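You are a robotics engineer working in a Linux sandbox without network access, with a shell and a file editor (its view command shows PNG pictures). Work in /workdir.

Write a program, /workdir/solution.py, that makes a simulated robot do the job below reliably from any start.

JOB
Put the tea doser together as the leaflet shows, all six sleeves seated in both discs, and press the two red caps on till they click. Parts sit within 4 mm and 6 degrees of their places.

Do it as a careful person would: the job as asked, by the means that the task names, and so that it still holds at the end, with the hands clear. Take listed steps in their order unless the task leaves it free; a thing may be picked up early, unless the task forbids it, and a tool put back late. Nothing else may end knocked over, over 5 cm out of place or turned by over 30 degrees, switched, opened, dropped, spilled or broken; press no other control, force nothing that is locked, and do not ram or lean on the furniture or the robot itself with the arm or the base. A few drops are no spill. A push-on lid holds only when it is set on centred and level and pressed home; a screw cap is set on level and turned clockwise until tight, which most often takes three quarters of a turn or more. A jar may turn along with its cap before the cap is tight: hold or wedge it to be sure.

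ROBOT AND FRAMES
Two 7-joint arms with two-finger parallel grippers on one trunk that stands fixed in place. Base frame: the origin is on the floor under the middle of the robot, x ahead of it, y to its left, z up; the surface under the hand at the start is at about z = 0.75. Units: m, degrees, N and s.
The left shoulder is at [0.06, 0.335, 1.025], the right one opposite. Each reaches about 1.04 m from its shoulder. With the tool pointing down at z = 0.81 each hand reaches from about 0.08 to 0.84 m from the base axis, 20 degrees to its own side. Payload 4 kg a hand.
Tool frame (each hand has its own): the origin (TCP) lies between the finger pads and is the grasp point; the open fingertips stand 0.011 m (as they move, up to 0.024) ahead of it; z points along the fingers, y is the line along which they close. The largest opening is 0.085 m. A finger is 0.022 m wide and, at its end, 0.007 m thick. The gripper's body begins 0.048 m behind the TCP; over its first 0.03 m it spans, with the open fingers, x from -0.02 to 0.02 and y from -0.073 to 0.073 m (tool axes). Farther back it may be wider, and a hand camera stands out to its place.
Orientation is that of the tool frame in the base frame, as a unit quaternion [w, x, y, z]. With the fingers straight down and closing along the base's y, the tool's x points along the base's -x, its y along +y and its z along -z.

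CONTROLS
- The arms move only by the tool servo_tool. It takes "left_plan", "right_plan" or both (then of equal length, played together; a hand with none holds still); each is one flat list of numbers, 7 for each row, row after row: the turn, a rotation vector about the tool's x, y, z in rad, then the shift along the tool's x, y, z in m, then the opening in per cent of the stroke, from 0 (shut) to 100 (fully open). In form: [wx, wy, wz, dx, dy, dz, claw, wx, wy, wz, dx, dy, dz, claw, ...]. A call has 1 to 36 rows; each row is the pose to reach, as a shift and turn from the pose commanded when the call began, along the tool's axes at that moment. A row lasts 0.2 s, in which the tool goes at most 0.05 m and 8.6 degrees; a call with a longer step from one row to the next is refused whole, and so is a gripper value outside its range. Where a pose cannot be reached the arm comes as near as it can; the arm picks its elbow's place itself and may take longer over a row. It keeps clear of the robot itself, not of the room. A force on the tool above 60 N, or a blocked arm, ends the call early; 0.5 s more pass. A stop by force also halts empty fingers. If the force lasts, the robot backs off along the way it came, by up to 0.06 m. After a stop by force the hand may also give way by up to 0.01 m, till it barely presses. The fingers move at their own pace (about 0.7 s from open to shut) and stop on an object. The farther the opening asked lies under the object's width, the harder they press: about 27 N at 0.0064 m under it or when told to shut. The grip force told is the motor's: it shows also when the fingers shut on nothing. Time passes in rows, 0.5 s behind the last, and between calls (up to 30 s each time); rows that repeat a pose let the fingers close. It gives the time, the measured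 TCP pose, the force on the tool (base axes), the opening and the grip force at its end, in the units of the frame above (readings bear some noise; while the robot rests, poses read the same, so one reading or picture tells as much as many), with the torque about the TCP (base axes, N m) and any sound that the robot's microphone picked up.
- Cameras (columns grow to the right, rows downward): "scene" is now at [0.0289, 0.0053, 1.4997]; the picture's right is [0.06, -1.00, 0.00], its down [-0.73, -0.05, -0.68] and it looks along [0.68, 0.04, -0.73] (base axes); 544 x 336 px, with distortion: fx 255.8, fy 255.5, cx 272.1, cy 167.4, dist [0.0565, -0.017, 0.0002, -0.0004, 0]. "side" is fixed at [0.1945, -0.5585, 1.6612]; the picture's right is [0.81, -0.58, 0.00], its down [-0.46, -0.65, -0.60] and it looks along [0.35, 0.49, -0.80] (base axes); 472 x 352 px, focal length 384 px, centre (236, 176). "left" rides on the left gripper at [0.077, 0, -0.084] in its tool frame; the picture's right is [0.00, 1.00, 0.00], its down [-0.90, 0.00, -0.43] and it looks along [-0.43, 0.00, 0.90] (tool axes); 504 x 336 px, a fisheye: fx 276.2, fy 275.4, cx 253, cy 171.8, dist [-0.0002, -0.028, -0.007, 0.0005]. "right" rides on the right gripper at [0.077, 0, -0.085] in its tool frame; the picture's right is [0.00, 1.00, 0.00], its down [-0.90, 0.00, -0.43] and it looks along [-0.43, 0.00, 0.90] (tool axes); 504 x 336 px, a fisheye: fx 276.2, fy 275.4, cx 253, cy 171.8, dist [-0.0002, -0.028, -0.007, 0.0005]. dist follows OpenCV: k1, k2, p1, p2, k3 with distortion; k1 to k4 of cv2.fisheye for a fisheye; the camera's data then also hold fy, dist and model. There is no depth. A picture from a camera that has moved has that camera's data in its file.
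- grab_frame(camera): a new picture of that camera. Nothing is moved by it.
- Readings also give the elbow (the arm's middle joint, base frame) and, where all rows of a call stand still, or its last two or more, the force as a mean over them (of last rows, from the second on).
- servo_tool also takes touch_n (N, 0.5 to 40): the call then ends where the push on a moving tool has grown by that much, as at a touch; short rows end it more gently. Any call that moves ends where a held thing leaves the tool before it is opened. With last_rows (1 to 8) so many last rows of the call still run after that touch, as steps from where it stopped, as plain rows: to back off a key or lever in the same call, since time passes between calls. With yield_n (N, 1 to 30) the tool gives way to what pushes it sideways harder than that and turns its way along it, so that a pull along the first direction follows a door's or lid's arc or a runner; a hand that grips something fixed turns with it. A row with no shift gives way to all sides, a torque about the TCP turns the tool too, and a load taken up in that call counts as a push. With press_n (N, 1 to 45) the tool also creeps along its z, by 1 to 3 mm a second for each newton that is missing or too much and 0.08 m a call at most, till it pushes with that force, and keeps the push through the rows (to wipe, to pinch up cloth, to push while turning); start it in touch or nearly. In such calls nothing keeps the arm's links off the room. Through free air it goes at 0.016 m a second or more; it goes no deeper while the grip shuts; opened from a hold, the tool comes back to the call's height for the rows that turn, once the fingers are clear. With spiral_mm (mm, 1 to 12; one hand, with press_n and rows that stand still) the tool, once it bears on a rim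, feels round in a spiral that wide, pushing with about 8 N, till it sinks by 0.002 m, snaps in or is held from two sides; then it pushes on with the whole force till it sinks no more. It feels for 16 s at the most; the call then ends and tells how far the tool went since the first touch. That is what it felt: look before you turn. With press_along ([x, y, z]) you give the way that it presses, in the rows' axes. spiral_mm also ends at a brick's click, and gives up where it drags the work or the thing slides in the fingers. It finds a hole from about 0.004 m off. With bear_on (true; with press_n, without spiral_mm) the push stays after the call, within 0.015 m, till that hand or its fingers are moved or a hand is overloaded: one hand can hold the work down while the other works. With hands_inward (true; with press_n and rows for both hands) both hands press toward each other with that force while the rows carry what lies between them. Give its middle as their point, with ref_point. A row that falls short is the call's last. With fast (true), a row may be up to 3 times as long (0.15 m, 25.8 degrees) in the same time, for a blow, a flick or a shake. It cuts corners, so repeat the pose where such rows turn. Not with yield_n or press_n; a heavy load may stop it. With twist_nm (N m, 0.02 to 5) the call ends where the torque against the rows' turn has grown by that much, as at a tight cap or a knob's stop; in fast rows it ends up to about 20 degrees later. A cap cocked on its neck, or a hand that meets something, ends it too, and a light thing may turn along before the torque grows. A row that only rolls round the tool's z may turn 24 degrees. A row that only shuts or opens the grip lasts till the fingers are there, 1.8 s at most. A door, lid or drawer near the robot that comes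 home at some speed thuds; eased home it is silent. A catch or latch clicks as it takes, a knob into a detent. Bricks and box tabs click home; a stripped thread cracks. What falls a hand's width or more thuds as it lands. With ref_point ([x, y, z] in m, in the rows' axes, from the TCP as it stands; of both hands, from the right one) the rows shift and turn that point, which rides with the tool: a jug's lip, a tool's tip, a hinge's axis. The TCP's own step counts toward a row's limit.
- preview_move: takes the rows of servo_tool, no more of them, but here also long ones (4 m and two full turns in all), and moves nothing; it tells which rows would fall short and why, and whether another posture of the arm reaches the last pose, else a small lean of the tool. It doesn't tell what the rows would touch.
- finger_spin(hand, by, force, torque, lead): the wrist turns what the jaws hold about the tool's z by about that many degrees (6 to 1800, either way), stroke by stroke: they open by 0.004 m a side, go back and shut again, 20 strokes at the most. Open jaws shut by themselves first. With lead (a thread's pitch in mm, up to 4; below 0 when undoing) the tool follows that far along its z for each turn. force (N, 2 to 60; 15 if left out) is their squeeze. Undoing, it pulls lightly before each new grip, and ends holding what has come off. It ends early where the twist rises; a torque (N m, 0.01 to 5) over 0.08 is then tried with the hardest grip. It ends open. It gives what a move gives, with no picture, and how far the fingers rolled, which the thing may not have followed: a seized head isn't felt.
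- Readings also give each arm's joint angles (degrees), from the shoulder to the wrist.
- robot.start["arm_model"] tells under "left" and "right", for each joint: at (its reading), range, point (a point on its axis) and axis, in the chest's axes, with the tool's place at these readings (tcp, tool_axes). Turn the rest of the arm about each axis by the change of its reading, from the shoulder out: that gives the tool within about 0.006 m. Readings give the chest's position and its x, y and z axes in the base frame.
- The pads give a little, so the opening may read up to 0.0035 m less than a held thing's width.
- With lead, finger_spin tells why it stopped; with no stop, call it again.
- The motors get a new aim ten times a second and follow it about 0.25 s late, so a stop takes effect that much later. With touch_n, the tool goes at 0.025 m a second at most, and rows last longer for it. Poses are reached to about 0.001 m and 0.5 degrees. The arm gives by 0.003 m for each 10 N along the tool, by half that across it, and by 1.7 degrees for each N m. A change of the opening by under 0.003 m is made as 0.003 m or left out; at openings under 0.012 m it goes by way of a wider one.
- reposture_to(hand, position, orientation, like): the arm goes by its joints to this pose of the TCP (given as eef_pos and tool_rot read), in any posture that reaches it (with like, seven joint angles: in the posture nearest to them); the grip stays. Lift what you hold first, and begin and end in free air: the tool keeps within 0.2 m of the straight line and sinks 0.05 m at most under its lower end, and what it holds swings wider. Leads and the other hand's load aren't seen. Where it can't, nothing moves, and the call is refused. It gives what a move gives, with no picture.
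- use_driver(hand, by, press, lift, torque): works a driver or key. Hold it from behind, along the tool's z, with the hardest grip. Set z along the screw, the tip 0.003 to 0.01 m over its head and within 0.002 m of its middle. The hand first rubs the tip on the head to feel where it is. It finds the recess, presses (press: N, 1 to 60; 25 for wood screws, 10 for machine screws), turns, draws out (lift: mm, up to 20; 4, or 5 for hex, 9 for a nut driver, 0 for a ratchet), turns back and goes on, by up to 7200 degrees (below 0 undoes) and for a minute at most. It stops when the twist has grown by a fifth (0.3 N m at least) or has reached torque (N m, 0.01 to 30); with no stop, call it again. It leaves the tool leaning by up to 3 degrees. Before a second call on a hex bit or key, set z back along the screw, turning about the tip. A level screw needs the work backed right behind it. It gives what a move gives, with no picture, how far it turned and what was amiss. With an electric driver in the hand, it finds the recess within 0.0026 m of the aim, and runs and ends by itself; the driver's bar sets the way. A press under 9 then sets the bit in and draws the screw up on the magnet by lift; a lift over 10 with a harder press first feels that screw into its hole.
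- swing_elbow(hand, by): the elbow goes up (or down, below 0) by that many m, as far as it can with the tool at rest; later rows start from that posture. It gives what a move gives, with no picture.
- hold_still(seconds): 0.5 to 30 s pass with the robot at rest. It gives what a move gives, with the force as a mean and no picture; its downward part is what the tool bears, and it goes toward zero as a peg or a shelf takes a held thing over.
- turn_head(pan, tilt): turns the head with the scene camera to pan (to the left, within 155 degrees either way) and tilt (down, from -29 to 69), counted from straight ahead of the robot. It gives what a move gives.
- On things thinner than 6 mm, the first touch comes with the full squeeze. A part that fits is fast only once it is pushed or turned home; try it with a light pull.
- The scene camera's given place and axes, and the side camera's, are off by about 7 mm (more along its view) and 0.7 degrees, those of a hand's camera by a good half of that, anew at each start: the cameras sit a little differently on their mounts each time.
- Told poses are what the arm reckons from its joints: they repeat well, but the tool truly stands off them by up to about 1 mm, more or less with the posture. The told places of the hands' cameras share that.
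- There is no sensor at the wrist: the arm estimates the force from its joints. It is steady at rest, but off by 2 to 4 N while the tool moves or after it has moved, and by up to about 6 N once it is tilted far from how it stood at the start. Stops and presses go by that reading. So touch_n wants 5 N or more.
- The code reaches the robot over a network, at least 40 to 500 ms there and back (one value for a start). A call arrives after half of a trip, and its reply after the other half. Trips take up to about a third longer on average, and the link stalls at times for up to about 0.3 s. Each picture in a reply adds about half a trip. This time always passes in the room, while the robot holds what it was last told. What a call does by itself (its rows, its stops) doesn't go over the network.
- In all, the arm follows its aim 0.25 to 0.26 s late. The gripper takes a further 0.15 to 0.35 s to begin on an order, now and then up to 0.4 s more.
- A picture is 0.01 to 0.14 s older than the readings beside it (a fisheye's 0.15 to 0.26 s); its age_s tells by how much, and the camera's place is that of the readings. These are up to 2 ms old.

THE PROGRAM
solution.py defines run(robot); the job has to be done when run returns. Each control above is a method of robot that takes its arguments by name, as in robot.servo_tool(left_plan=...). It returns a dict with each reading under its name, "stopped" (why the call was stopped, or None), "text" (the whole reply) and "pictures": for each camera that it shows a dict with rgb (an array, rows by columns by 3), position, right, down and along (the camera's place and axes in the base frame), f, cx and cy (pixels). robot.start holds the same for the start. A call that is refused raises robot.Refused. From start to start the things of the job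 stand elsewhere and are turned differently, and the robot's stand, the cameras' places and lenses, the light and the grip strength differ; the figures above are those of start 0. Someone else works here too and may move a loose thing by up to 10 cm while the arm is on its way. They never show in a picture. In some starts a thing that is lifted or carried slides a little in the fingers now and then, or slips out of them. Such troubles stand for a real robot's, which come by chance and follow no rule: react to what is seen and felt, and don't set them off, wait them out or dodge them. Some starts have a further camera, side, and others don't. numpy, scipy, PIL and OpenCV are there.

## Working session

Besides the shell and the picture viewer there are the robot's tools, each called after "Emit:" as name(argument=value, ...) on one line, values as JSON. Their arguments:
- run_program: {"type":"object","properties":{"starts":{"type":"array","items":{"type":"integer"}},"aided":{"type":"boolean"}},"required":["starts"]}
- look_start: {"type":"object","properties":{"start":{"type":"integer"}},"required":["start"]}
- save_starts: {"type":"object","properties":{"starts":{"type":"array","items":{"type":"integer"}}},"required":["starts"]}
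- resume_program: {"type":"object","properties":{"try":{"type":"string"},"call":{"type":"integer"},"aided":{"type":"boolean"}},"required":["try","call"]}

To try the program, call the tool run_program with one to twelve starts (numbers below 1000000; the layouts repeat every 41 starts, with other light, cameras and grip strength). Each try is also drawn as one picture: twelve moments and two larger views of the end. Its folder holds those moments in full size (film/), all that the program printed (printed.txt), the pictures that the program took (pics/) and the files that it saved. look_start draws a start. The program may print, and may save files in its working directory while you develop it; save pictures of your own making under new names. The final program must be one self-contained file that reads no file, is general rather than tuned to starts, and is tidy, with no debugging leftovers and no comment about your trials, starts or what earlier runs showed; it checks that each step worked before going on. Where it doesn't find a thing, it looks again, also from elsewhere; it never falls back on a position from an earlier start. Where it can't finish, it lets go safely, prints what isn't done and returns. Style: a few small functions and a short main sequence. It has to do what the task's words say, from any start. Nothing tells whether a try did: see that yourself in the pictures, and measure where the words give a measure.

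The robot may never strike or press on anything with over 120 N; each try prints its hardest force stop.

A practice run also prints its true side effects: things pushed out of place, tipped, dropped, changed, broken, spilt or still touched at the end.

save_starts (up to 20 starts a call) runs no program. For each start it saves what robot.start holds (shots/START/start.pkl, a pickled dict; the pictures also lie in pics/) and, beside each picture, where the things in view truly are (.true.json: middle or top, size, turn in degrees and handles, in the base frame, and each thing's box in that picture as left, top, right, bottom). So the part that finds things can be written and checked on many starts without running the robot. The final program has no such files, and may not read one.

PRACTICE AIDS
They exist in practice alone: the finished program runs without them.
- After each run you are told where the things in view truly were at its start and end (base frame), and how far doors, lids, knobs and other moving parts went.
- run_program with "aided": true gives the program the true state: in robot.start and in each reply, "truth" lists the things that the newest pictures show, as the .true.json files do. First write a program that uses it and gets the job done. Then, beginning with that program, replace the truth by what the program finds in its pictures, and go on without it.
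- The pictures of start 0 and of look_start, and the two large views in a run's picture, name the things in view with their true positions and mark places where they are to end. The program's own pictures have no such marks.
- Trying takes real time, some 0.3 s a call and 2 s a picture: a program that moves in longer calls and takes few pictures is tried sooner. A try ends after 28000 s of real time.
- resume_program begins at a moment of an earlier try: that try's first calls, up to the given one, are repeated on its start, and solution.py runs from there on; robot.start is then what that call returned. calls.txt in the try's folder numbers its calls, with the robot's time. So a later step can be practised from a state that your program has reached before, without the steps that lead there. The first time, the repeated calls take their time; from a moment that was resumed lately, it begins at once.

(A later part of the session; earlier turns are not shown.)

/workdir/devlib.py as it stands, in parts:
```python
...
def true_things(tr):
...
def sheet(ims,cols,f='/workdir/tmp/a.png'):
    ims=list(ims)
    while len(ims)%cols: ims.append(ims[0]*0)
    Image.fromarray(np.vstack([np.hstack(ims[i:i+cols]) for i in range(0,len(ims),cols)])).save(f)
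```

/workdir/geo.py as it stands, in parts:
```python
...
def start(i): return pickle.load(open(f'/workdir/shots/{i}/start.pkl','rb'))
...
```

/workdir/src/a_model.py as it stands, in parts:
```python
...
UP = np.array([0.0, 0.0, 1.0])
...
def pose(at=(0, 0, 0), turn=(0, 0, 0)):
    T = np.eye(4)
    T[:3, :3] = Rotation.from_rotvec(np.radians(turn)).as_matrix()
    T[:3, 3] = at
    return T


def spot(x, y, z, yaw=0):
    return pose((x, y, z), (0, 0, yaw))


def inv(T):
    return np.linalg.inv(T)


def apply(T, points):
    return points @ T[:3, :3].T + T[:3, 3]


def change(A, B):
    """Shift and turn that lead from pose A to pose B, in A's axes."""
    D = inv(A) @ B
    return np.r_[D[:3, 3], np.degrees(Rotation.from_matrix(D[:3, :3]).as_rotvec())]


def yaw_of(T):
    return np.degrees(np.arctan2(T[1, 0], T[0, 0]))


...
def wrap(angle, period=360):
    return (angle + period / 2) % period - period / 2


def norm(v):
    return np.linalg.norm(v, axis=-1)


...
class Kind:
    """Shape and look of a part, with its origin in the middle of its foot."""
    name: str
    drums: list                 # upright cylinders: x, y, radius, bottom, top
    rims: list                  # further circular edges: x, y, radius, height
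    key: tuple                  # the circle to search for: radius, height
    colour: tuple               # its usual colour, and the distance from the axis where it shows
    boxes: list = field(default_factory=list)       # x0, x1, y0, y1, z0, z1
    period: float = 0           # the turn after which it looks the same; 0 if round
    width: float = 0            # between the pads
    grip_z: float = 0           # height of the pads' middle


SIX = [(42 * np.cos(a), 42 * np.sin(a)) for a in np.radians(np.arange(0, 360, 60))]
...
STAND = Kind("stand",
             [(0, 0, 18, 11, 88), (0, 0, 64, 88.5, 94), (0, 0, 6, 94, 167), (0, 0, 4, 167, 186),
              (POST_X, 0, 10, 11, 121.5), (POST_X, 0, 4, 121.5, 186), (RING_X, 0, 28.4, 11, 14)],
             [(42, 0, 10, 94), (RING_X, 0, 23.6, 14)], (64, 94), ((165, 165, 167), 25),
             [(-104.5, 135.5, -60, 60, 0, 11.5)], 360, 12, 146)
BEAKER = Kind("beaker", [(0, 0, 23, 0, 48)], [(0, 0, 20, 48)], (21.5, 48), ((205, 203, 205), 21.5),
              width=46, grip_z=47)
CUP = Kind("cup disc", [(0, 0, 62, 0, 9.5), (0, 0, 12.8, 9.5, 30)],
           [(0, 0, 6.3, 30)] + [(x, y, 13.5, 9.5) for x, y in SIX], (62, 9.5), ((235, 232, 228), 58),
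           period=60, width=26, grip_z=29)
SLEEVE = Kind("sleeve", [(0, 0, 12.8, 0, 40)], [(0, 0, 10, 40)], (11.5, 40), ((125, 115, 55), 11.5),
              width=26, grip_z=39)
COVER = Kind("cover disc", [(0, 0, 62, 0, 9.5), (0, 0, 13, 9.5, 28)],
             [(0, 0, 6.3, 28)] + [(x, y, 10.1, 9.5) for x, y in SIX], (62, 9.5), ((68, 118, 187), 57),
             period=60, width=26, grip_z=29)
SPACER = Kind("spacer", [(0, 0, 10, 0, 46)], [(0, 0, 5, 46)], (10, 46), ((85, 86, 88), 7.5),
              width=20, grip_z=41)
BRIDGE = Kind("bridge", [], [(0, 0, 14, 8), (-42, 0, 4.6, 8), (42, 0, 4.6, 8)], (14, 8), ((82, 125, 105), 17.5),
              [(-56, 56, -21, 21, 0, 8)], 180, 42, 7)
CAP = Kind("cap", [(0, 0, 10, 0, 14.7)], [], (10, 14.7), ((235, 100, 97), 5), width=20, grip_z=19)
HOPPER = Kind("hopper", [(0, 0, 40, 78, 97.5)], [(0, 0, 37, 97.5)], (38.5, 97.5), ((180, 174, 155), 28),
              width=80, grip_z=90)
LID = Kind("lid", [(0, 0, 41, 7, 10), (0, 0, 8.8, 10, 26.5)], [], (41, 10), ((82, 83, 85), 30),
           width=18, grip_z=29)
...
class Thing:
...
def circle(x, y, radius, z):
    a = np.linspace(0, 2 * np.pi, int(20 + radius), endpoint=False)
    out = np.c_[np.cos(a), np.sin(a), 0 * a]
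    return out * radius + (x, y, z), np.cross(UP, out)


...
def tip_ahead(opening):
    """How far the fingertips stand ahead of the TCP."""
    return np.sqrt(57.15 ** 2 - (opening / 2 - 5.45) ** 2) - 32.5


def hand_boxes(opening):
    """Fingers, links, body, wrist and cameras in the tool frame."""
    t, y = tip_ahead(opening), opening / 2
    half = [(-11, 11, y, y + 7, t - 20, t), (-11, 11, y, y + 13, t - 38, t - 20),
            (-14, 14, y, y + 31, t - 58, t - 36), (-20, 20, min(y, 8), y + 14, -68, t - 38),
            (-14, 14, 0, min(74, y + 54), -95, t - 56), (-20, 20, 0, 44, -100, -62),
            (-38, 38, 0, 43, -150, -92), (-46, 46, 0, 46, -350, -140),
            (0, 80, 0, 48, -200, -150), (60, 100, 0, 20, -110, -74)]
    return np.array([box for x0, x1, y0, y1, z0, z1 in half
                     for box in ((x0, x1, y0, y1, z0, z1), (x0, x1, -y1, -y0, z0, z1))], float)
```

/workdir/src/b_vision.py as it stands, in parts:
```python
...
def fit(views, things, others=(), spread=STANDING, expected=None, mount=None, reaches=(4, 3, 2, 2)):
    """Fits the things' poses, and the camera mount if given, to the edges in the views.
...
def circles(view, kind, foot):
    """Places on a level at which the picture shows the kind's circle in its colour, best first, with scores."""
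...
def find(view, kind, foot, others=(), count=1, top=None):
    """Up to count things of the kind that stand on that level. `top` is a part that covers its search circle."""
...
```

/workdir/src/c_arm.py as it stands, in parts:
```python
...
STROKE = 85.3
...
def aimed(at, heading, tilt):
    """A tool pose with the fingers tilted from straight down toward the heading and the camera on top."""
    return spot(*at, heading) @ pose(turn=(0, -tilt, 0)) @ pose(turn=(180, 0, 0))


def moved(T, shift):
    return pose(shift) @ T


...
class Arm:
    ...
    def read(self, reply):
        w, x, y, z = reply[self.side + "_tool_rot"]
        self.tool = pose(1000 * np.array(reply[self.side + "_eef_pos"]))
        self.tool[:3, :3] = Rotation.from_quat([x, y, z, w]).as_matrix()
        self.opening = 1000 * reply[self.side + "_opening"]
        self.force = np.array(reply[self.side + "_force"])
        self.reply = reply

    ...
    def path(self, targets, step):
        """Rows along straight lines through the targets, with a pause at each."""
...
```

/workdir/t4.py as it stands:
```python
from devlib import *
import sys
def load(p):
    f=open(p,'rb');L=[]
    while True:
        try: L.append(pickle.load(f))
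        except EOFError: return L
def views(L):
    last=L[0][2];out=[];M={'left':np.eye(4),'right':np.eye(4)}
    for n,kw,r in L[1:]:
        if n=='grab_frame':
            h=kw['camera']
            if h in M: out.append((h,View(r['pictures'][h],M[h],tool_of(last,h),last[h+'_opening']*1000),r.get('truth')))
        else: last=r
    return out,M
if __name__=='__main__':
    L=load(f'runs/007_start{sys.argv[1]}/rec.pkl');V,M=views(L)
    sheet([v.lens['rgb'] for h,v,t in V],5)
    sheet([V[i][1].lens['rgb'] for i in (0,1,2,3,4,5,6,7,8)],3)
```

View /workdir/tmp/a.png

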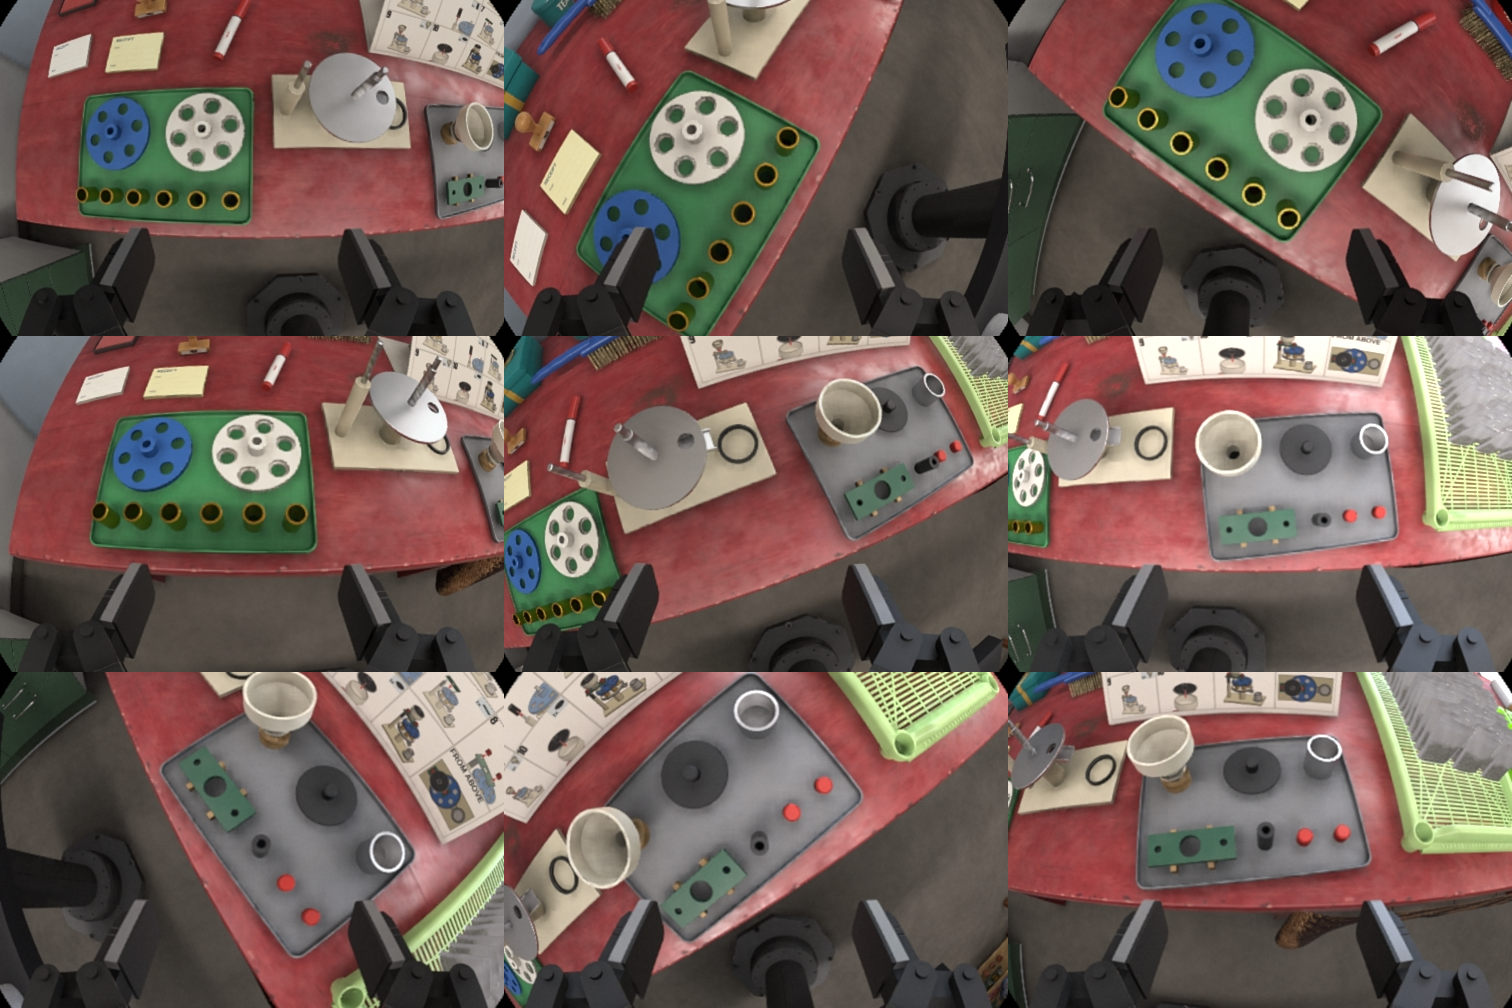

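```bash
cd /workdir && cat > t5.py <<'EOF'
from t4 import *
FOOT={STAND:750,BRIDGE:766}
CNT={SLEEVE:6,CAP:2}
for st in (1,2,4,6,10,16,22,28):
    L=load(f'runs/007_start{st}/rec.pkl');V,M=views(L)
    TT=true_things(json.load(open(f'shots/{st}/pics/000_scene.true.json'))['things'])
    def err(t):
        tr=min((x for x in TT if x.kind is t.kind),key=lambda x:norm(x.pose[:2,3]-t.pose[:2,3]))
        return np.r_[t.pose[:3,3]-tr.pose[:3,3],wrap(yaw_of(t.pose)-yaw_of(tr.pose),t.kind.period) if t.kind.period else 0]
    for h,kinds in(('left',(COVER,CUP,SLEEVE)),('right',(BRIDGE,LID,HOPPER,BEAKER,CAP,SPACER))):
        vs=[v for hh,v,t in V if hh==h];t0=time.time()
        things=[]
        for k in kinds:
            F=find(vs[0],k,FOOT.get(k,754),things,count=CNT.get(k,1));things+=F
            if len(F)!=CNT.get(k,1): print('MISSING',st,k.name,len(F))
        e0=np.array([err(t) for t in things]);t1=time.time()
        sp=np.array([30,30,.6,.15,.15,10])
        q=fit(vs[:4],things,mount=M[h],reaches=(10,8,6,4,3,2,2))
        e1=np.array([err(t) for t in things])
        S=find(vs[4],STAND,750)
        print(st,h,'t %.1f %.1f'%(t1-t0,time.time()-t1),'before',abs(e0).max(0).round(1),'after',e1.mean(0).round(1),e1.std(0).round(1),'q',np.min(q).round(2),np.mean(q).round(2),'mount',change(np.eye(4),M[h]).round(1),'stand',[err(s).round(1) for s in S])
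EOF
python t5.py
```

```text
MISSING 1 sleeve 4
1 left t 1.4 2.8 before [ 5.3 11.2  0.   0.2] after [-1.3  0.   0.1  0. ] [0.1 0.3 0.2 0. ] q 0.89 0.94 mount [ -2.   -2.  -11.2   0.3  -0.   -0.1] stand []
1 right t 1.3 3.9 before [ 1.5 11.5  0.   0.3] after [ 0.2 -2.2 -0.3  0.1] [0.2 0.4 0.2 0.2] q 0.79 0.89 mount [-5.3  1.7  1.8  0.3 -0.3 -0.1] stand [array([ 1.2, -1.1,  0. , -0.5])]
2 left t 1.2 3.8 before [2.7 3.7 0.  0.5] after [0.1 1.6 0.3 0. ] [0.3 0.5 0.1 0.1] q 0.89 0.93 mount [-1.2 -4.1 -7.8 -0.2  0.4 -0.2] stand [array([ 0.3,  2. ,  0. , -0. ])]
MISSING 2 spacer 0
2 right t 1.5 3.4 before [3.1 5.9 0.  0.6] after [-2.7 -0.6  0.1 -0.1] [0.5 0.3 0.2 0.1] q 0.81 0.87 mount [-5.4 -1.4  2.5 -0.3  0.2 -0.1] stand [array([-1.1,  0.1,  0. , -0.2])]
4 left t 1.0 3.8 before [3.2 1.1 0.  0.6] after [ 0.5 -1.7  0.4  0.1] [0.4 0.3 0.2 0.1] q 0.92 0.95 mount [ 1.3 -2.  -3.7 -0.6  0.1  0.2] stand [array([-0.8, -2.9,  0. ,  0.3])]
MISSING 4 spacer 0
4 right t 1.6 3.4 before [7.7 5.3 0.  0.1] after [ 2.8 -0.7 -0.1  0. ] [0.5 0.4 0.2 0.1] q 0.64 0.75 mount [ 1.   0.8  3.2 -0.1 -0.1  0.4] stand [array([ 3.6, -0.4,  0. ,  0.3])]
6 left t 1.1 3.6 before [2.1 3.7 0.  0.1] after [-0.5 -1.4  0.1  0. ] [0.2 0.3 0.1 0. ] q 0.91 0.94 mount [ 1.5 -2.7 -1.6 -0.6  0.4 -0.1] stand [array([ 0.8, -1.4,  0. ,  0.4])]
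MISSING 6 spacer 0
6 right t 1.5 3.8 before [4.9 8.2 0.  0.3] after [-1.  -1.7  0.1 -0. ] [0.4 0.5 0.3 0.1] q 0.72 0.8 mount [-0.4  1.7  3.5 -0.3 -0.3  0.3] stand [array([-0.4, -2.1,  0. ,  0.5])]
10 left t 1.3 3.6 before [2.1 1.7 0.  0.1] after [ 0.9 -0.3  0.2  0. ] [0.4 0.3 0.2 0. ] q 0.86 0.93 mount [-0.2  1.4 -6.9  0.2 -0.1  0.2] stand [array([-0.1, -0.2,  0. ,  0.3])]
MISSING 10 spacer 0
10 right t 1.4 3.6 before [3.3 6.2 0.  0.8] after [-1.1  1.3  0.1  0.1] [0.3 0.5 0.1 0.2] q 0.84 0.9 mount [ 5.2  1.4  2.   0.5 -0.1  0. ] stand [array([-2.2,  2.1,  0. ,  0.6])]
16 left t 1.2 4.1 before [6.2 8.4 0.  0.2] after [-0.3 -0.4  0.3  0.1] [0.4 0.2 0.1 0.1] q 0.84 0.91 mount [ 2.6 -3.4  1.3  0.2  0.4  0. ] stand [array([-1.1,  0.4,  0. ,  0.1])]
16 right t 1.5 4.2 before [2.9 2.7 0.  0.4] after [ 0.7  1.3 -0.2 -0. ] [0.4 0.3 0.3 0. ] q 0.76 0.88 mount [-0.8 -2.8  6.6  0.   0.2  0.1] stand [array([0.3, 2. , 0. , 0.1])]
MISSING 22 sleeve 5
22 left t 1.1 3.4 before [ 4.5 10.1  0.   0.3] after [ 0.6 -0.2  0.2  0. ] [0.3 0.3 0.3 0. ] q 0.71 0.82 mount [ 5.5  2.   0.2 -0.2  0.4 -0.1] stand [array([0.2, 0.6, 0. , 0.1])]
MISSING 22 spacer 0
22 right t 1.5 3.5 before [4.2 8.6 0.  0.7] after [0.8 2.9 0.2 0.1] [0.3 0.3 0.2 0.2] q 0.79 0.9 mount [ 2.9  1.1 -3.7 -0.1  0.1  0.2] stand [array([-0.5,  3.5,  0. , -0.1])]
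MISSING 28 sleeve 2
28 left t 1.1 3.1 before [8.9 2.6 0.  0.4] after [-0.9 -0.3 -0.6 -0. ] [0.2 0.2 0.7 0. ] q 0.69 0.79 mount [  0.2   3.5 -10.5  -0.1   0.3  -0. ] stand [array([-0. , -0.1,  0. ,  0.2])]
MISSING 28 cap 0
MISSING 28 spacer 0
28 right t 1.4 2.9 before [0.5 6.4 0.  0.1] after [-0.6 -1.5 -0.1 -0.1] [0.3 0.2 0.1 0.1] q 0.85 0.9 mount [ 4.5 -0.9 -0.7 -0.2  0.3 -0. ] stand [array([ 0.5, -1.6,  0. , -0. ])]
```

```bash
cd /workdir && cat > t6.py <<'EOF'
from t4 import *
import devlib
FOOT={STAND:750,BRIDGE:766}
CNT={SLEEVE:6,CAP:2}
ims=[]
for st in (1,2,4,6,10,16,22,28):
    L=load(f'runs/007_start{st}/rec.pkl');V,M=views(L)
    TT=true_things(json.load(open(f'shots/{st}/pics/000_scene.true.json'))['things'])
    for h,big,small in(('left',(COVER,CUP),(SLEEVE,)),('right',(BRIDGE,LID,HOPPER,BEAKER),(CAP,SPACER))):
        vs=[v for hh,v,t in V if hh==h];things=[]
        for k in big: things+=find(vs[0],k,FOOT.get(k,754),things)
        q=fit(vs[:4],things,mount=M[h],reaches=(10,8,6,4,3,2,2))
        for k in small+((STAND,)):
            tr=[t for t in TT if t.kind is k];o=[]
            for v in vs[:5]:
                c=circles(v,k,FOOT.get(k,754))
                good=[x for x in c if min(norm(t.pose[:2,3]-x[1:]) for t in tr)<8];bad=[x for x in c if x not in good]
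                F=find(v,k,FOOT.get(k,754),things,count=len(tr))
                ok=sum(min(norm(t.pose[:2,3]-f.pose[:2,3]) for t in tr)<8 for f in F)
                o.append('%d/%d g%.2f b%.2f'%(ok,len(F),min([g[0] for g in good]or[0]),bad[0][0] if bad else 0))
            print(st,'%-7s'%k.name,' | '.join(o))
        if h=='right': ims.append(vs[0].lens['rgb'])
        elif st==28: ims.insert(0,vs[0].lens['rgb'])
sheet(ims,3)
EOF
python t6.py
```

```text
1 sleeve  5/5 g0.33 b0.16 | 3/3 g0.38 b0.15 | 6/6 g0.26 b0.13 | 5/5 g0.52 b0.14 | 0/0 g0.00 b0.13
1 stand   1/1 g0.53 b0.32 | 1/1 g0.61 b0.28 | 0/0 g0.25 b0.29 | 1/1 g0.57 b0.33 | 0/0 g0.21 b0.26
1 cap     2/2 g0.70 b0.23 | 2/2 g0.77 b0.11 | 2/2 g0.64 b0.10 | 2/2 g0.66 b0.20 | 0/0 g0.00 b0.16
1 spacer  1/1 g0.52 b0.80 | 0/0 g0.39 b0.58 | 1/1 g0.46 b0.58 | 1/1 g0.54 b0.48 | 0/0 g0.08 b0.72
1 stand   1/1 g0.57 b0.29 | 0/0 g0.00 b0.24 | 0/0 g0.00 b0.21 | 0/0 g0.00 b0.25 | 1/1 g0.69 b0.34
2 sleeve  6/6 g0.56 b0.14 | 5/5 g0.53 b0.14 | 6/6 g0.72 b0.13 | 6/6 g0.43 b0.12 | 5/5 g0.12 b0.15
2 stand   1/1 g0.57 b0.32 | 0/0 g0.00 b0.31 | 1/1 g0.73 b0.28 | 1/1 g0.44 b0.33 | 1/1 g0.46 b0.30
2 cap     2/2 g0.47 b0.11 | 2/2 g0.29 b0.07 | 2/2 g0.50 b0.08 | 2/2 g0.54 b0.10 | 1/1 g0.25 b0.07
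2 spacer  0/0 g0.45 b0.68 | 0/0 g0.28 b0.39 | 1/1 g0.43 b0.35 | 1/1 g0.41 b0.47 | 0/0 g0.20 b0.47
2 stand   1/1 g0.30 b0.27 | 0/0 g0.00 b0.18 | 1/1 g0.13 b0.15 | 1/1 g0.18 b0.19 | 1/1 g0.25 b0.20
4 sleeve  6/6 g0.69 b0.17 | 6/6 g0.79 b0.17 | 4/4 g0.25 b0.17 | 6/6 g0.48 b0.15 | 1/2 g0.45 b0.17
4 stand   1/1 g0.63 b0.30 | 0/0 g0.00 b0.31 | 1/1 g0.28 b0.23 | 1/1 g0.40 b0.30 | 1/1 g0.53 b0.22
4 cap     2/2 g0.50 b0.18 | 0/0 g0.12 b0.10 | 2/2 g0.41 b0.14 | 2/2 g0.60 b0.20 | 0/0 g0.00 b0.09
4 spacer  0/0 g0.34 b0.66 | 0/0 g0.36 b0.47 | 1/1 g0.40 b0.67 | 0/0 g0.47 b0.66 | 0/0 g0.23 b0.56
4 stand   1/1 g0.27 b0.29 | 0/0 g0.00 b0.16 | 1/1 g0.15 b0.13 | 0/0 g0.15 b0.18 | 1/1 g0.23 b0.20
6 sleeve  6/6 g0.26 b0.15 | 6/6 g0.72 b0.20 | 4/4 g0.49 b0.18 | 6/6 g0.46 b0.16 | 2/3 g0.78 b0.15
6 stand   1/1 g0.55 b0.32 | 0/0 g0.00 b0.33 | 1/1 g0.33 b0.26 | 1/1 g0.48 b0.32 | 1/1 g0.62 b0.23
6 cap     2/2 g0.64 b0.16 | 0/0 g0.42 b0.11 | 2/2 g0.58 b0.14 | 2/2 g0.58 b0.17 | 0/0 g0.00 b0.09
6 spacer  0/0 g0.47 b0.59 | 1/1 g0.50 b0.46 | 0/1 g0.44 b0.61 | 0/0 g0.49 b0.62 | 0/1 g0.00 b0.49
6 stand   1/1 g0.30 b0.32 | 0/0 g0.00 b0.17 | 1/1 g0.18 b0.16 | 0/0 g0.12 b0.26 | 1/1 g0.48 b0.19
10 sleeve  6/6 g0.62 b0.13 | 6/6 g0.59 b0.19 | 3/4 g0.12 b0.14 | 6/6 g0.58 b0.13 | 5/5 g0.47 b0.15
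10 stand   1/1 g0.70 b0.35 | 0/0 g0.00 b0.31 | 1/1 g0.34 b0.34 | 1/1 g0.56 b0.35 | 1/1 g0.58 b0.33
10 cap     2/2 g0.57 b0.14 | 0/0 g0.00 b0.11 | 2/2 g0.61 b0.09 | 2/2 g0.68 b0.11 | 0/0 g0.00 b0.08
10 spacer  0/0 g0.39 b0.55 | 0/0 g0.00 b0.42 | 0/0 g0.45 b0.70 | 0/0 g0.56 b0.61 | 0/0 g0.00 b0.50
10 stand   1/1 g0.43 b0.36 | 0/0 g0.00 b0.28 | 1/1 g0.30 b0.21 | 0/0 g0.23 b0.34 | 1/1 g0.36 b0.26
16 sleeve  6/6 g0.44 b0.16 | 4/4 g0.51 b0.16 | 6/6 g0.73 b0.16 | 6/6 g0.47 b0.15 | 3/4 g0.23 b0.16
16 stand   1/1 g0.61 b0.28 | 0/0 g0.00 b0.32 | 1/1 g0.62 b0.29 | 1/1 g0.61 b0.29 | 1/1 g0.40 b0.33
16 cap     2/2 g0.74 b0.20 | 2/2 g0.40 b0.12 | 2/2 g0.72 b0.13 | 2/2 g0.68 b0.15 | 2/2 g0.62 b0.12
16 spacer  1/1 g0.54 b0.73 | 1/1 g0.47 b0.57 | 1/1 g0.54 b0.42 | 1/1 g0.55 b0.37 | 0/0 g0.37 b0.63
16 stand   1/1 g0.58 b0.36 | 0/0 g0.00 b0.19 | 1/1 g0.20 b0.23 | 1/1 g0.28 b0.24 | 1/1 g0.50 b0.35
22 sleeve  5/5 g0.13 b0.16 | 6/6 g0.75 b0.19 | 5/5 g0.25 b0.17 | 6/6 g0.49 b0.11 | 0/0 g0.75 b0.17
22 stand   1/1 g0.60 b0.32 | 0/0 g0.00 b0.35 | 1/1 g0.52 b0.32 | 1/1 g0.49 b0.30 | 1/1 g0.48 b0.24
22 cap     2/2 g0.63 b0.14 | 0/0 g0.58 b0.13 | 2/2 g0.71 b0.11 | 2/2 g0.59 b0.15 | 0/0 g0.00 b0.14
22 spacer  0/0 g0.48 b0.67 | 1/1 g0.48 b0.66 | 1/1 g0.55 b0.52 | 1/1 g0.58 b0.59 | 0/0 g0.43 b0.56
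22 stand   1/1 g0.55 b0.42 | 0/0 g0.00 b0.23 | 1/1 g0.53 b0.21 | 1/1 g0.38 b0.30 | 1/1 g0.54 b0.32
28 sleeve  2/2 g0.20 b0.22 | 3/3 g0.09 b0.20 | 2/2 g0.14 b0.22 | 1/1 g0.17 b0.19 | 0/0 g0.09 b0.16
28 stand   1/1 g0.45 b0.36 | 0/0 g0.00 b0.33 | 0/1 g0.00 b0.32 | 1/1 g0.44 b0.33 | 1/1 g0.53 b0.24
28 cap     1/1 g0.58 b0.20 | 0/0 g0.48 b0.11 | 2/2 g0.65 b0.12 | 0/1 g0.77 b0.17 | 0/0 g0.00 b0.11
28 spacer  0/0 g0.00 b0.60 | 0/0 g0.57 b0.46 | 1/1 g0.55 b0.57 | 0/0 g0.00 b0.50 | 0/0 g0.00 b0.51
28 stand   1/1 g0.37 b0.29 | 1/1 g0.42 b0.26 | 0/0 g0.00 b0.20 | 1/1 g0.50 b0.20 | 1/1 g0.68 b0.26
```

View /workdir/tmp/a.png

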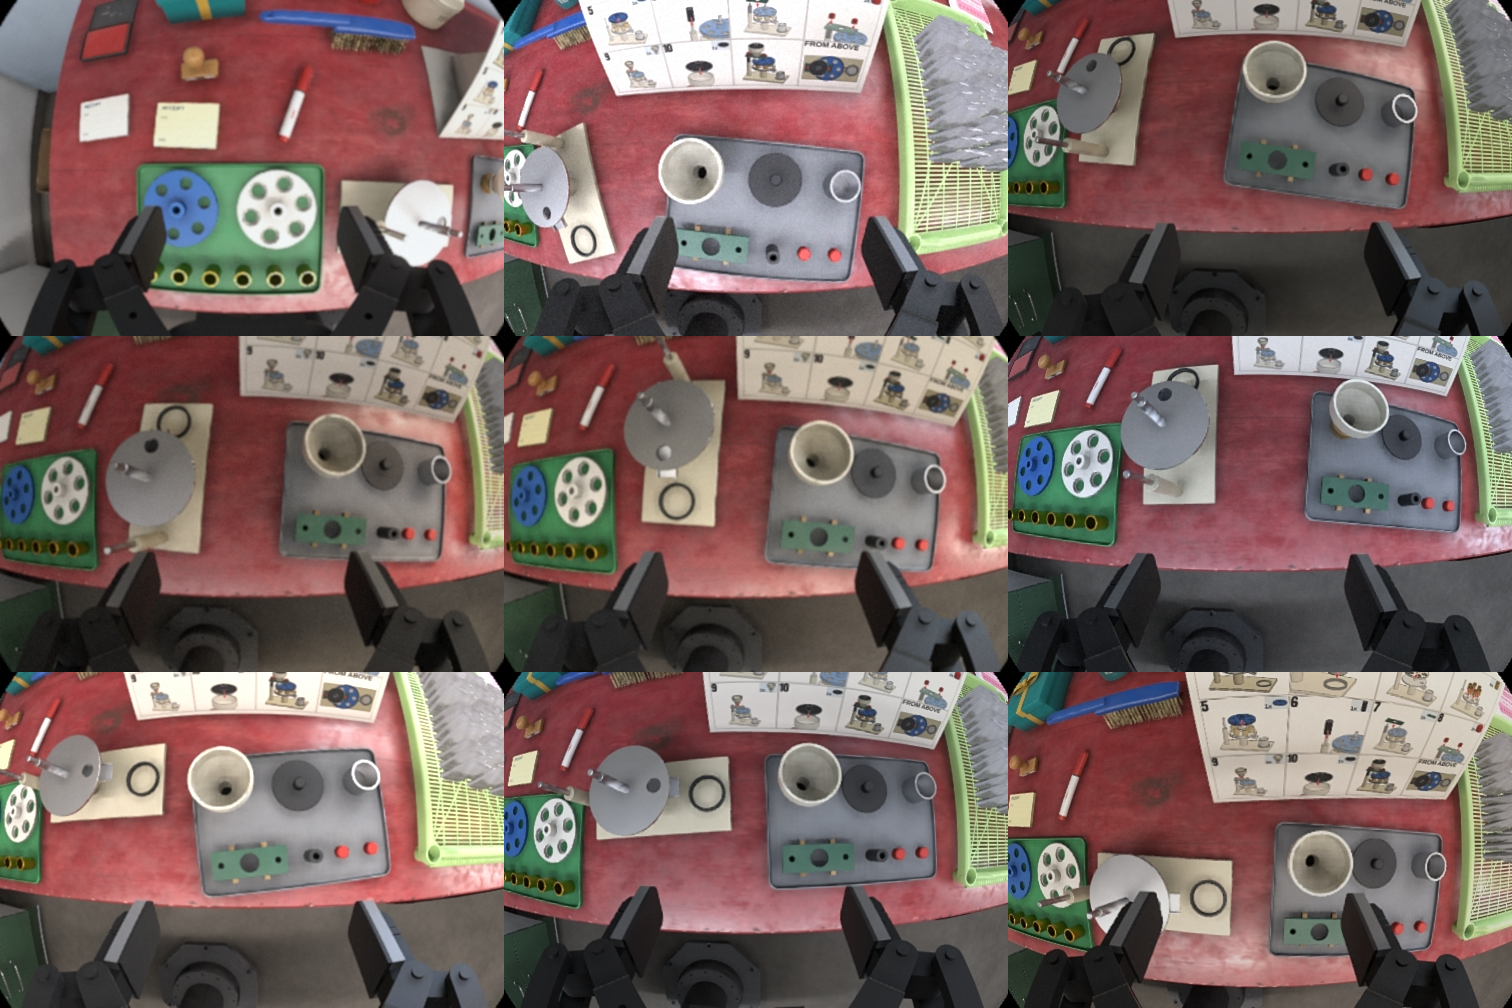

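```bash
cd /workdir && python -c "
from devlib import *
s=pickle.load(open('shots/6/start.pkl','rb'))
for j in s['arm_model']['right']['joints'] if 'joints' in s['arm_model']['right'] else s['arm_model']['right'].items(): print(j)
print(set(t['name'] for t in json.load(open('shots/6/pics/000_scene.true.json'))['things']))
print(json.load(open('shots/6/pics/000_scene.true.json')).keys())
ims=[]
for i in (2,6,10,25,5,24):
    s=pickle.load(open(f'shots/{i}/start.pkl','rb'));im=s['pictures']['scene']['rgb'][40:260,110:470];ims.append(cv2.resize(im,None,fx=1.4,fy=1.4,interpolation=cv2.INTER_CUBIC))
sheet(ims,3)
"
```

```text
('at', [-41.04, 30.5, -67.28, 89.44, 28.3, 79.16, 151.25])
('range', [[-175.0, 175.0], [-126.0, 126.0], [-175.0, 175.0], [2.0, 145.0], [-175.0, 175.0], [-117.0, 117.0], [-175.0, 175.0]])
('point', [[0.06, -0.33, -0.1284], [0.0565, -0.3341, 0.0], [0.1328, -0.409, 0.1813], [0.2112, -0.4739, 0.3655], [0.3883, -0.3699, 0.3294], [0.4793, -0.3196, 0.3095], [0.4791, -0.319, 0.1421]])
('axis', [[0.0, 0.0, 1.0], [0.6566, 0.7542, 0.0], [-0.3828, 0.3333, -0.8616], [-0.3459, 0.8131, 0.4682], [-0.8603, -0.4739, 0.1876], [-0.482, 0.8762, 0.0029], [0.001, -0.0027, 1.0]])
('slides', [False, False, False, False, False, False, False])
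('tcp', [0.4789, -0.3186, 0.0])
('tool_axes', [[-1.0, -0.0013, 0.001], [-0.0013, 1.0, 0.0027], [-0.001, 0.0027, -1.0]])
{'cover disc', 'hopper bridge', 'hopper', 'dosing sleeve', 'doser stand', 'retaining cap', 'cup disc', 'hopper lid', 'spacer', 'catch beaker'}
dict_keys(['time_s', 'things'])
```

View /workdir/tmp/a.png

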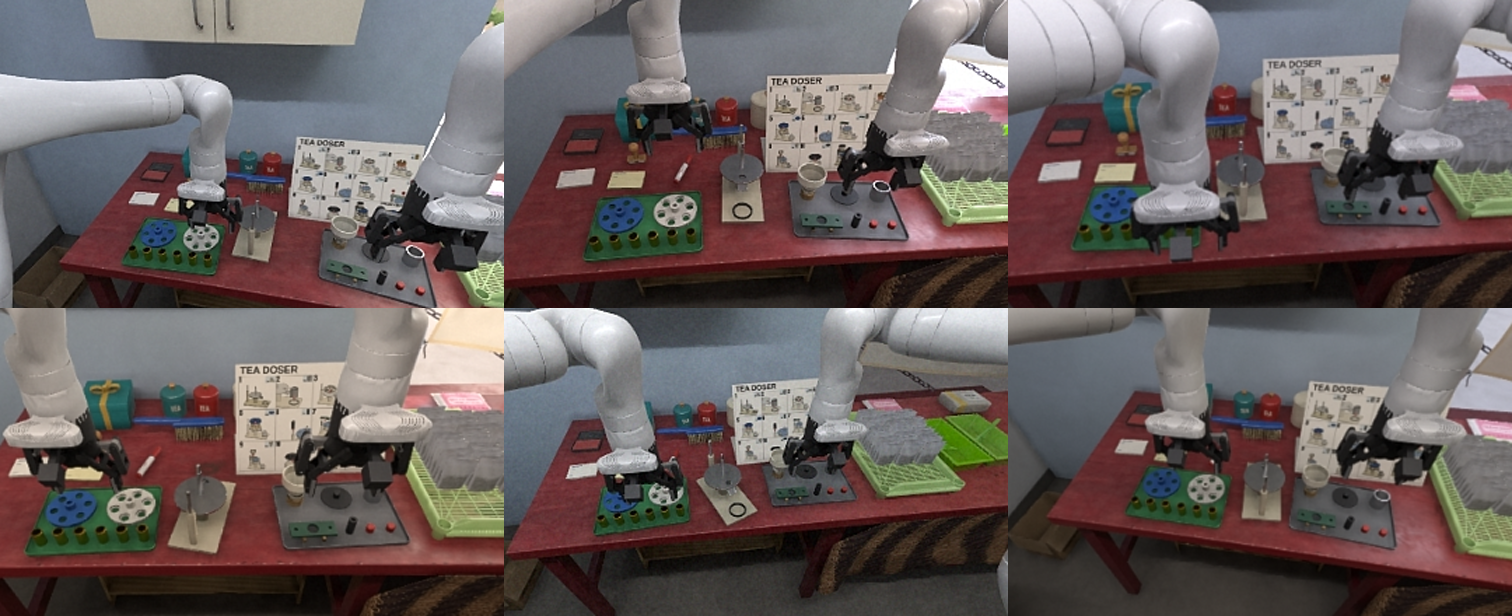

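```bash
cd /workdir && python - <<'EOF'
import re
s=open('src/a_model.py').read()
s=s.replace('''             [(-104.5, 135.5, -60, 60, 0, 11.5)], 360, 12, 146)''','''             [(-104.5, 135.5, -60, 60, 0, 11.5)], 360, 12, 155)''')
open('src/a_model.py','w').write(s)
EOF
cat > src/d_plan.py <<'EOF'


# ---------------------------------------------------------------- choosing grips

HEADINGS, TILTS = np.arange(0, 360, 5), np.arange(10, 61, 5)
ATTITUDES = np.array([[aimed((0, 0, 0), heading, tilt) for tilt in TILTS] for heading in HEADINGS])
REACH, WRIST = 722, 309.5       # from the shoulder to the wrist, and from there to the TCP


def grips(kind):
    """All the tool poses that hold the part, in its frame, by heading and tilt."""
    return pose(UP * kind.grip_z) @ ATTITUDES @ pose((0, 0, 12 - tip_ahead(kind.width)))


def cloud(things, lowest):
    """Points on the things' tops and on their sides drawn down to a level, since the hand comes from above."""
    points = [np.zeros((0, 3))]
    for thing in things:
        tops = [np.vstack([circle(x, y, r, top)[0][::1 + (r < 15)] for r in np.arange(radius, 0, -12)])
                for x, y, radius, _, top in thing.kind.drums]
        tops += [np.mgrid[x0:x1 + 1:6, y0:y1 + 1:6, top:top + 1].reshape(3, -1).T
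                 for x0, x1, y0, y1, _, top in thing.kind.boxes + thing.kind.extras]
        for top in tops:
            top = apply(thing.pose, top)
            points += [top - UP * drop for drop in np.arange(0, min(top[0, 2] - lowest, 100), 6)]
    points = np.vstack(points)
    return points[np.unique(np.rint(points / 2.5), axis=0, return_index=True)[1]]


def clearance(tool, opening, points):
    """The hand's least distance from the points."""
    local = apply(inv(tool), points)
    boxes = hand_boxes(opening)[0::2]
    local[:, 1] = np.abs(local[:, 1])
    gaps = np.maximum(boxes[:, 0::2] - local[:, None], local[:, None] - boxes[:, 1::2])
    return norm(gaps.clip(0)).min(initial=99)


def stretch(arm, tools):
    """The distance from the shoulder to the wrist."""
    return norm(tools[..., :3, 3] - WRIST * tools[..., :3, 2] - arm.shoulder)


def reach_costs(arm, tools, hover):
    """How hard each tool pose is for the arm, also at the hover height above it; infinite where it is out of reach."""
    raised = tools.copy()
    raised[..., 2, 3] = hover
    far, near = np.maximum(stretch(arm, tools), stretch(arm, raised)), stretch(arm, tools)
    outward = tools[..., :2, 3] - arm.shoulder[:2]
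    aside = np.abs(wrap(np.degrees(np.arctan2(tools[..., 1, 0], tools[..., 0, 0])
                                   - np.arctan2(outward[..., 1], outward[..., 0]))))
    cost = ((far - 640).clip(0) / 70) ** 2 + ((400 - near).clip(0) / 50) ** 2 + (aside / 80) ** 2
    return np.where((far > REACH) | (near < 300) | (aside > 115), np.inf, cost)


def room_costs(kind, place, things):
    """How tight each grip on the part at this place is; infinite where the hand would touch something."""
    tools = place @ grips(kind)
    points = cloud(things, place[2, 3] + kind.grip_z - 20)
    points = points[norm(points - tools[0, 0, :3, 3]) < 220]
    opening = min(kind.width + 6, STROKE)
    room = np.array([[clearance(tool, opening, points) for tool in row] for row in tools])
    usable = (room > 1.8) & ((HEADINGS[:, None] % 180 == 0) | (not kind.boxes))
    return np.where(usable, 8 / room.clip(1, 12), np.inf) + ((TILTS - 25) / 30) ** 2


def choose(kind, here, there):
    """The cheapest pair of grips, at the part's two places, that differ only by a turn that leaves it alike."""
    steps = (kind.period or 5) // 5
    here, there = (costs.reshape(-1, steps, len(TILTS)) for costs in (here, there))
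    total = here.min(0) + there.min(0)
    if np.isinf(total.min()):
        return None
    heading, tilt = np.unravel_index(total.argmin(), total.shape)
    return [grips(kind)[costs[:, heading, tilt].argmin() * steps + heading, tilt] for costs in (here, there)]
EOF
python - <<'EOF'
s=open('/workdir/src/a_model.py').read()
s=s.replace('''    grip_z: float = 0           # height of the pads' middle
''','''    grip_z: float = 0           # height of the pads' middle
    extras: list = field(default_factory=list)      # boxes that only count as obstacles
''')
s=s.replace("360, 12, 155)","360, 12, 155, [(52, 76, -12, 12, 60, 88)])")
open('/workdir/src/a_model.py','w').write(s)
EOF
cat > t7.py <<'EOF'
from devlib import *
class A:
    def __init__(s,side): s.shoulder=np.array([60,335*side,1025])
L,R=A(1),A(-1)
S=Thing(STAND,spot(0,0,750));fitted=[S];tab=[]
def add(kind,x,y,z,arm,name,keep=True):
    t0=time.time();P=spot(x,y,750+z);tab.append((name,kind,P,arm,room_costs(kind,P,fitted)))
    if keep: fitted.append(Thing(kind,P))
    print(name,round(time.time()-t0,1),end='; ')
add(BEAKER,102,0,11.5,R,'beak');add(CUP,0,0,94,L,'cup')
for k,(x,y) in enumerate(SIX): add(SLEEVE,x,y,99,L,f'f{k}',False)
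for k,(x,y) in enumerate(SIX):
    n=len(fitted);fitted+=[Thing(SLEEVE,spot(a,b,849)) for j,(a,b) in enumerate(SIX) if j!=k];add(SLEEVE,x,y,99,L,f'l{k}',False);del fitted[n:]
fitted+=[Thing(SLEEVE,spot(a,b,849)) for a,b in SIX]
add(COVER,0,0,134,L,'cov');add(SPACER,-84,0,122,R,'spa');add(BRIDGE,-42,0,168,R,'bri');add(CAP,0,0,176,R,'cap0');add(CAP,-84,0,176,R,'cap1');add(HOPPER,-42,0,146,R,'hop');add(LID,-42,0,238,R,'lid')
pickle.dump([(n,c) for n,k,P,a,c in tab],open('tmp/tab.pkl','wb'))
print()
for n,k,P,a,c in tab:
    if n in('beak','cup','f0','l0','l3','spa'):
        print(n)
        for j in range(0,len(TILTS),2): print('%2d'%TILTS[j],''.join('#' if np.isinf(v) else str(min(9,int(8/(v-((TILTS[j]-25)/30)**2)))) for v in c[:,j]))
print('             ',' '.join('%4s'%t[0] for t in tab))
for i in range(30):
    TT=true_things(json.load(open(f'shots/{i}/pics/000_scene.true.json'))['things']);st=[t for t in TT if t.kind is STAND][0].pose
    o=[]
    for n,k,P,a,c in tab:
        for pull in range(0,200,10):
            place=moved(st,(-pull,0,0))@spot(0,0,-750)@P
            top=750+(104 if k is BEAKER else max(197,P[2,3]-750+20))
            if np.isfinite(c+reach_costs(a,place@grips(k),top+k.grip_z+8)).any(): break
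        o.append(pull)
    print('%2d %4d %4d %4d'%(i,*st[:2,3],yaw_of(st)),' '.join('%4s'%(p or '.') for p in o))
EOF
python t7.py
```

```text
beak 2.0; cup 0.2; f0 0.1; f1 0.1; f2 0.1; f3 0.1; f4 0.1; f5 0.1; l0 0.2; l1 0.3; l2 0.2; l3 0.2; l4 0.3; l5 0.2; cov 0.1; spa 0.2; bri 0.1; cap0 0.1; cap1 0.1; hop 0.0; lid 0.0; 
beak
10 ###############################35789998753##############################
20 ##############################3689999999863#############################
30 ##############################3589999999853#############################
40 ##############################2579999999752#############################
50 ##############################3579999999753#############################
60 ##############################3589999999853#############################
cup
10 ########################################################################
20 ########################################################################
30 2222222222###22222122222222222222222222222222222222222222222###222222222
40 #############22222222222222222222222222222222222222222222222############
50 #############24444454444454444544444544444544445444445444442############
60 #############25999999999999999999999999999999999999999999952############
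f0
10 9987653################234678999999999999999876432###############1456789
20 42####################36777889999999999999998877763#####################
30 #####################5778899999999999999999999988775####################
40 ###################26677888999999999999999999988877662##################
50 #################246566788899999999999999999998887665642################
60 #################466556678999999999999999999999876655664################
l0
10 4334553################234445666543333345666544432###############1455433
20 32####################33333334565432223456543333333#####################
30 #####################3###1#2#346532212235643#2#1###3####################
40 ###################23########235532222235532########32##################
50 #############################2354212#2124532############################
60 #############################234542222245432############################
l3
10 3334553######################14554334334553#######################355433
20 2###################################32##################################
30 ########################################################################
40 ########################################################################
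50 ########################################################################
60 ########################################################################
spa
10 555555555555555555555555555555555555555555555555555555555555555555555555
20 665656665656665655555445555656665656665656665655554455555656665656665656
30 777777777777776554444444556777777777777777777765544444445567777777777777
40 888888888887665444444445357888888888888888888875354444444456678888888888
50 999999899876554444444555###4798999999999998974##255544444445567899899999
60 999999898665545444455675########################257655444454556689899999
              beak  cup   f0   f1   f2   f3   f4   f5   l0   l1   l2   l3   l4   l5  cov  spa  bri cap0 cap1  hop  lid
 0  641   24   10  190    .    .    .    .    .    .    .    .    .    .    .    .    .    .    .    .    .    .    .    .
 1  615  135 -162    .    .    .    .    .    .    .    .    .    .    .    .    .    .    .    .    .    .    .    .    .
 2  759   58   -4  190    .   20    .    .    .    .    .   20    .    .    .    .    .    .    .    .    .    .    .    .
 3  690   14  -91    .    .    .    .    .    .    .    .    .    .    .    .    .    .    .    .    .    .    .    .    .
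 4  676  -71   -5  190    .    .    .    .    .    .    .   10    .    .    .    .    .    .    .    .    .    .    .    .
 5  704  -49 -156    .    .    .    .   50    .    .    .    .    .   50    .    .    .    .    .    .    .    .    .    .
 6  748  -91  176    .    .    .    .   20   40    .    .    .    .  100   80    .    .    .    .    .    .    .    .    .
 7  702   -9 -173    .    .    .    .    .    .    .    .    .    .   20    .    .    .    .    .    .    .    .    .    .
 8  610  -39  -92    .    .    .    .    .    .    .    .    .    .    .    .    .    .    .    .    .    .    .    .    .
 9  674  -20   -2  190    .    .    .    .    .    .    .    .    .    .    .    .    .    .    .    .    .    .    .    .
10  756  -85    0  190    .   20    .    .    .    .   50   70    .    .    .    .  100    .    .    .    .    .    .    .
11  615  116  -89    .    .    .    .    .    .    .    .    .    .    .    .    .    .    .    .    .    .    .    .    .
12  622   61  169    .    .    .    .    .    .    .    .    .    .    .    .    .    .    .    .    .    .    .    .    .
13  612   52  -91    .    .    .    .    .    .    .    .    .    .    .    .    .    .    .    .    .    .    .    .    .
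14  712  -26  -89    .    .    .   10    .    .    .    .    .   10    .    .    .    .    .    .    .    .    .    .    .
15  703  -11  178    .    .    .    .    .    .    .    .    .    .    .    .    .    .    .    .    .    .    .    .    .
16  748   68  -89    .    .    .    .    .    .    .    .    .    .    .    .    .    .    .    .   10    .    .    .    .
17  708   56  -92    .    .    .    .    .    .    .    .    .    .    .    .    .    .    .    .    .    .    .    .    .
18  695  -60  137    .    .    .    .    .   10    .    .    .    .    .   10    .    .    .    .    .    .    .    .    .
19  663   72  166    .    .    .    .    .    .    .    .    .    .    .    .    .    .    .    .    .    .    .    .    .
20  665  -39  -85    .    .    .    .    .    .    .    .    .    .    .    .    .    .    .    .    .    .    .    .    .
21  739  -33  -83    .    .    .   40    .    .    .    .    .   40    .    .    .    .    .    .    .    .    .    .    .
22  714  -38  -87    .    .    .   20    .    .    .    .    .   20    .    .    .    .    .    .    .    .    .    .    .
23  689   83 -174    .    .    .    .    .    .    .    .    .    .    .    .    .    .    .    .    .    .    .    .    .
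24  637   15    4  190    .    .    .    .    .    .    .    .    .    .    .    .    .    .    .    .    .    .    .    .
25  684   72  -12  170    .    .    .    .    .    .    .    .    .    .    .    .    .    .    .    .    .    .    .    .
26  735   64  -89    .    .    .    .    .    .    .    .    .    .    .    .    .    .    .    .    .    .    .    .    .
27  712  -41  -92    .    .    .   20    .    .    .    .    .   20    .    .    .    .    .    .    .    .    .    .    .
28  559  -34  -92    .    .    .    .    .    .    .    .    .    .    .    .    .    .    .    .    .    .    .    .    .
29  606 -121  155    .    .    .    .    .    .    .    .    .    .    .    .    .    .    .    .    .    .    .    .    .
```

```bash
cd /workdir && python - <<'EOF'
s=open('/workdir/src/a_model.py').read()
s=s.replace("[(52, 76, -12, 12, 60, 88)]","[(58, 76, -12, 12, 56, 76)]")
old=s[s.index("    half = [(-11"):s.index("    return np.array([box for")]
new='''    half = [(-11, 11, y, y + 7, t - 20, t), (-11, 11, y, y + 13, t - 38, t - 20),
            (-14, 14, y, y + 31, t - 58, t - 36), (-20, 20, min(y, y / 2 + 3), y + 14, t - 56, t - 38),
            (-14, 14, 0, min(74, y + 54), -95, t - 56), (-20, 20, 0, 44, -100, t - 56),
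            (-38, 38, 0, 43, -150, -92), (-46, 46, 0, 46, -350, -140),
            (0, 80, 0, 48, -200, -150), (60, 100, 0, 20, -110, -74)]
'''
print(old)
EOF
python - <<'EOF'
import sys;sys.path.insert(0,'/workdir')
from devlib import *
for o in (0,26,52,85): print(o,tip_ahead(o))
L=pickle.load(open('/workdir/runs/005_start3/log.pkl','rb'))
print(type(L),len(L))
import os;print(os.listdir('/workdir/runs/005_start3/pics'),os.listdir('/workdir/runs/005_start3/film'))
EOF
```

```text
    half = [(-11, 11, y, y + 7, t - 20, t), (-11, 11, y, y + 13, t - 38, t - 20),
            (-14, 14, y, y + 31, t - 58, t - 36), (-20, 20, min(y, 8), y + 14, -68, t - 38),
            (-14, 14, 0, min(74, y + 54), -95, t - 56), (-20, 20, 0, 44, -100, -62),
            (-38, 38, 0, 43, -150, -92), (-46, 46, 0, 46, -350, -140),
            (0, 80, 0, 48, -200, -150), (60, 100, 0, 20, -110, -74)]

0 24.389542096944318
26 24.149095314929788
52 20.827478845338263
85 11.013446197698478
<class 'list'> 28
['078_right.png', '056_right.png', '092_right.png', '056_right.json', '058_right.png', '097_right.png', '000_scene.png', '047_left.png', '000_left.json', '045_left.json', '016_left.json', '076_right.json', '000_left.png', '061_right.json', '008_left.png', '058_right.json', '068_right.json', '089_right.png', '021_left.json', '066_right.png', '000_scene.json', '049_left.png', '061_right.png', '013_left.json', '084_right.png', '011_left.png', '063_right.png', '071_right.png', '018_left.png', '013_left.png', '049_left.json', '008_left.json', '073_right.png', '045_left.png', '089_right.json', '000_right.png', '023_left.json', '011_left.json', '097_right.json', '068_right.png', '078_right.json', '063_right.json', '023_left.png', '047_left.json', '084_right.json', '076_right.png', '052_left.png', '052_left.json',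 '018_left.json', '087_right.json', '006_right.json', '087_right.png', '071_right.json', '073_right.json', '066_right.json', '005_left.json', '000_side.json', '006_right.png', '005_left.png', '016_left.png', '021_left.png', '092_right.json', '000_right.json', '000_side.png'] ['02_32s.png', '04_50s.png', '11_131s.png', '03_39s.png', '10_122s.png', '06_74s.png', '00_0s.png', '01_19s.png', '07_88s.png', '09_106s.png', '08_100s.png', '05_62s.png']
```

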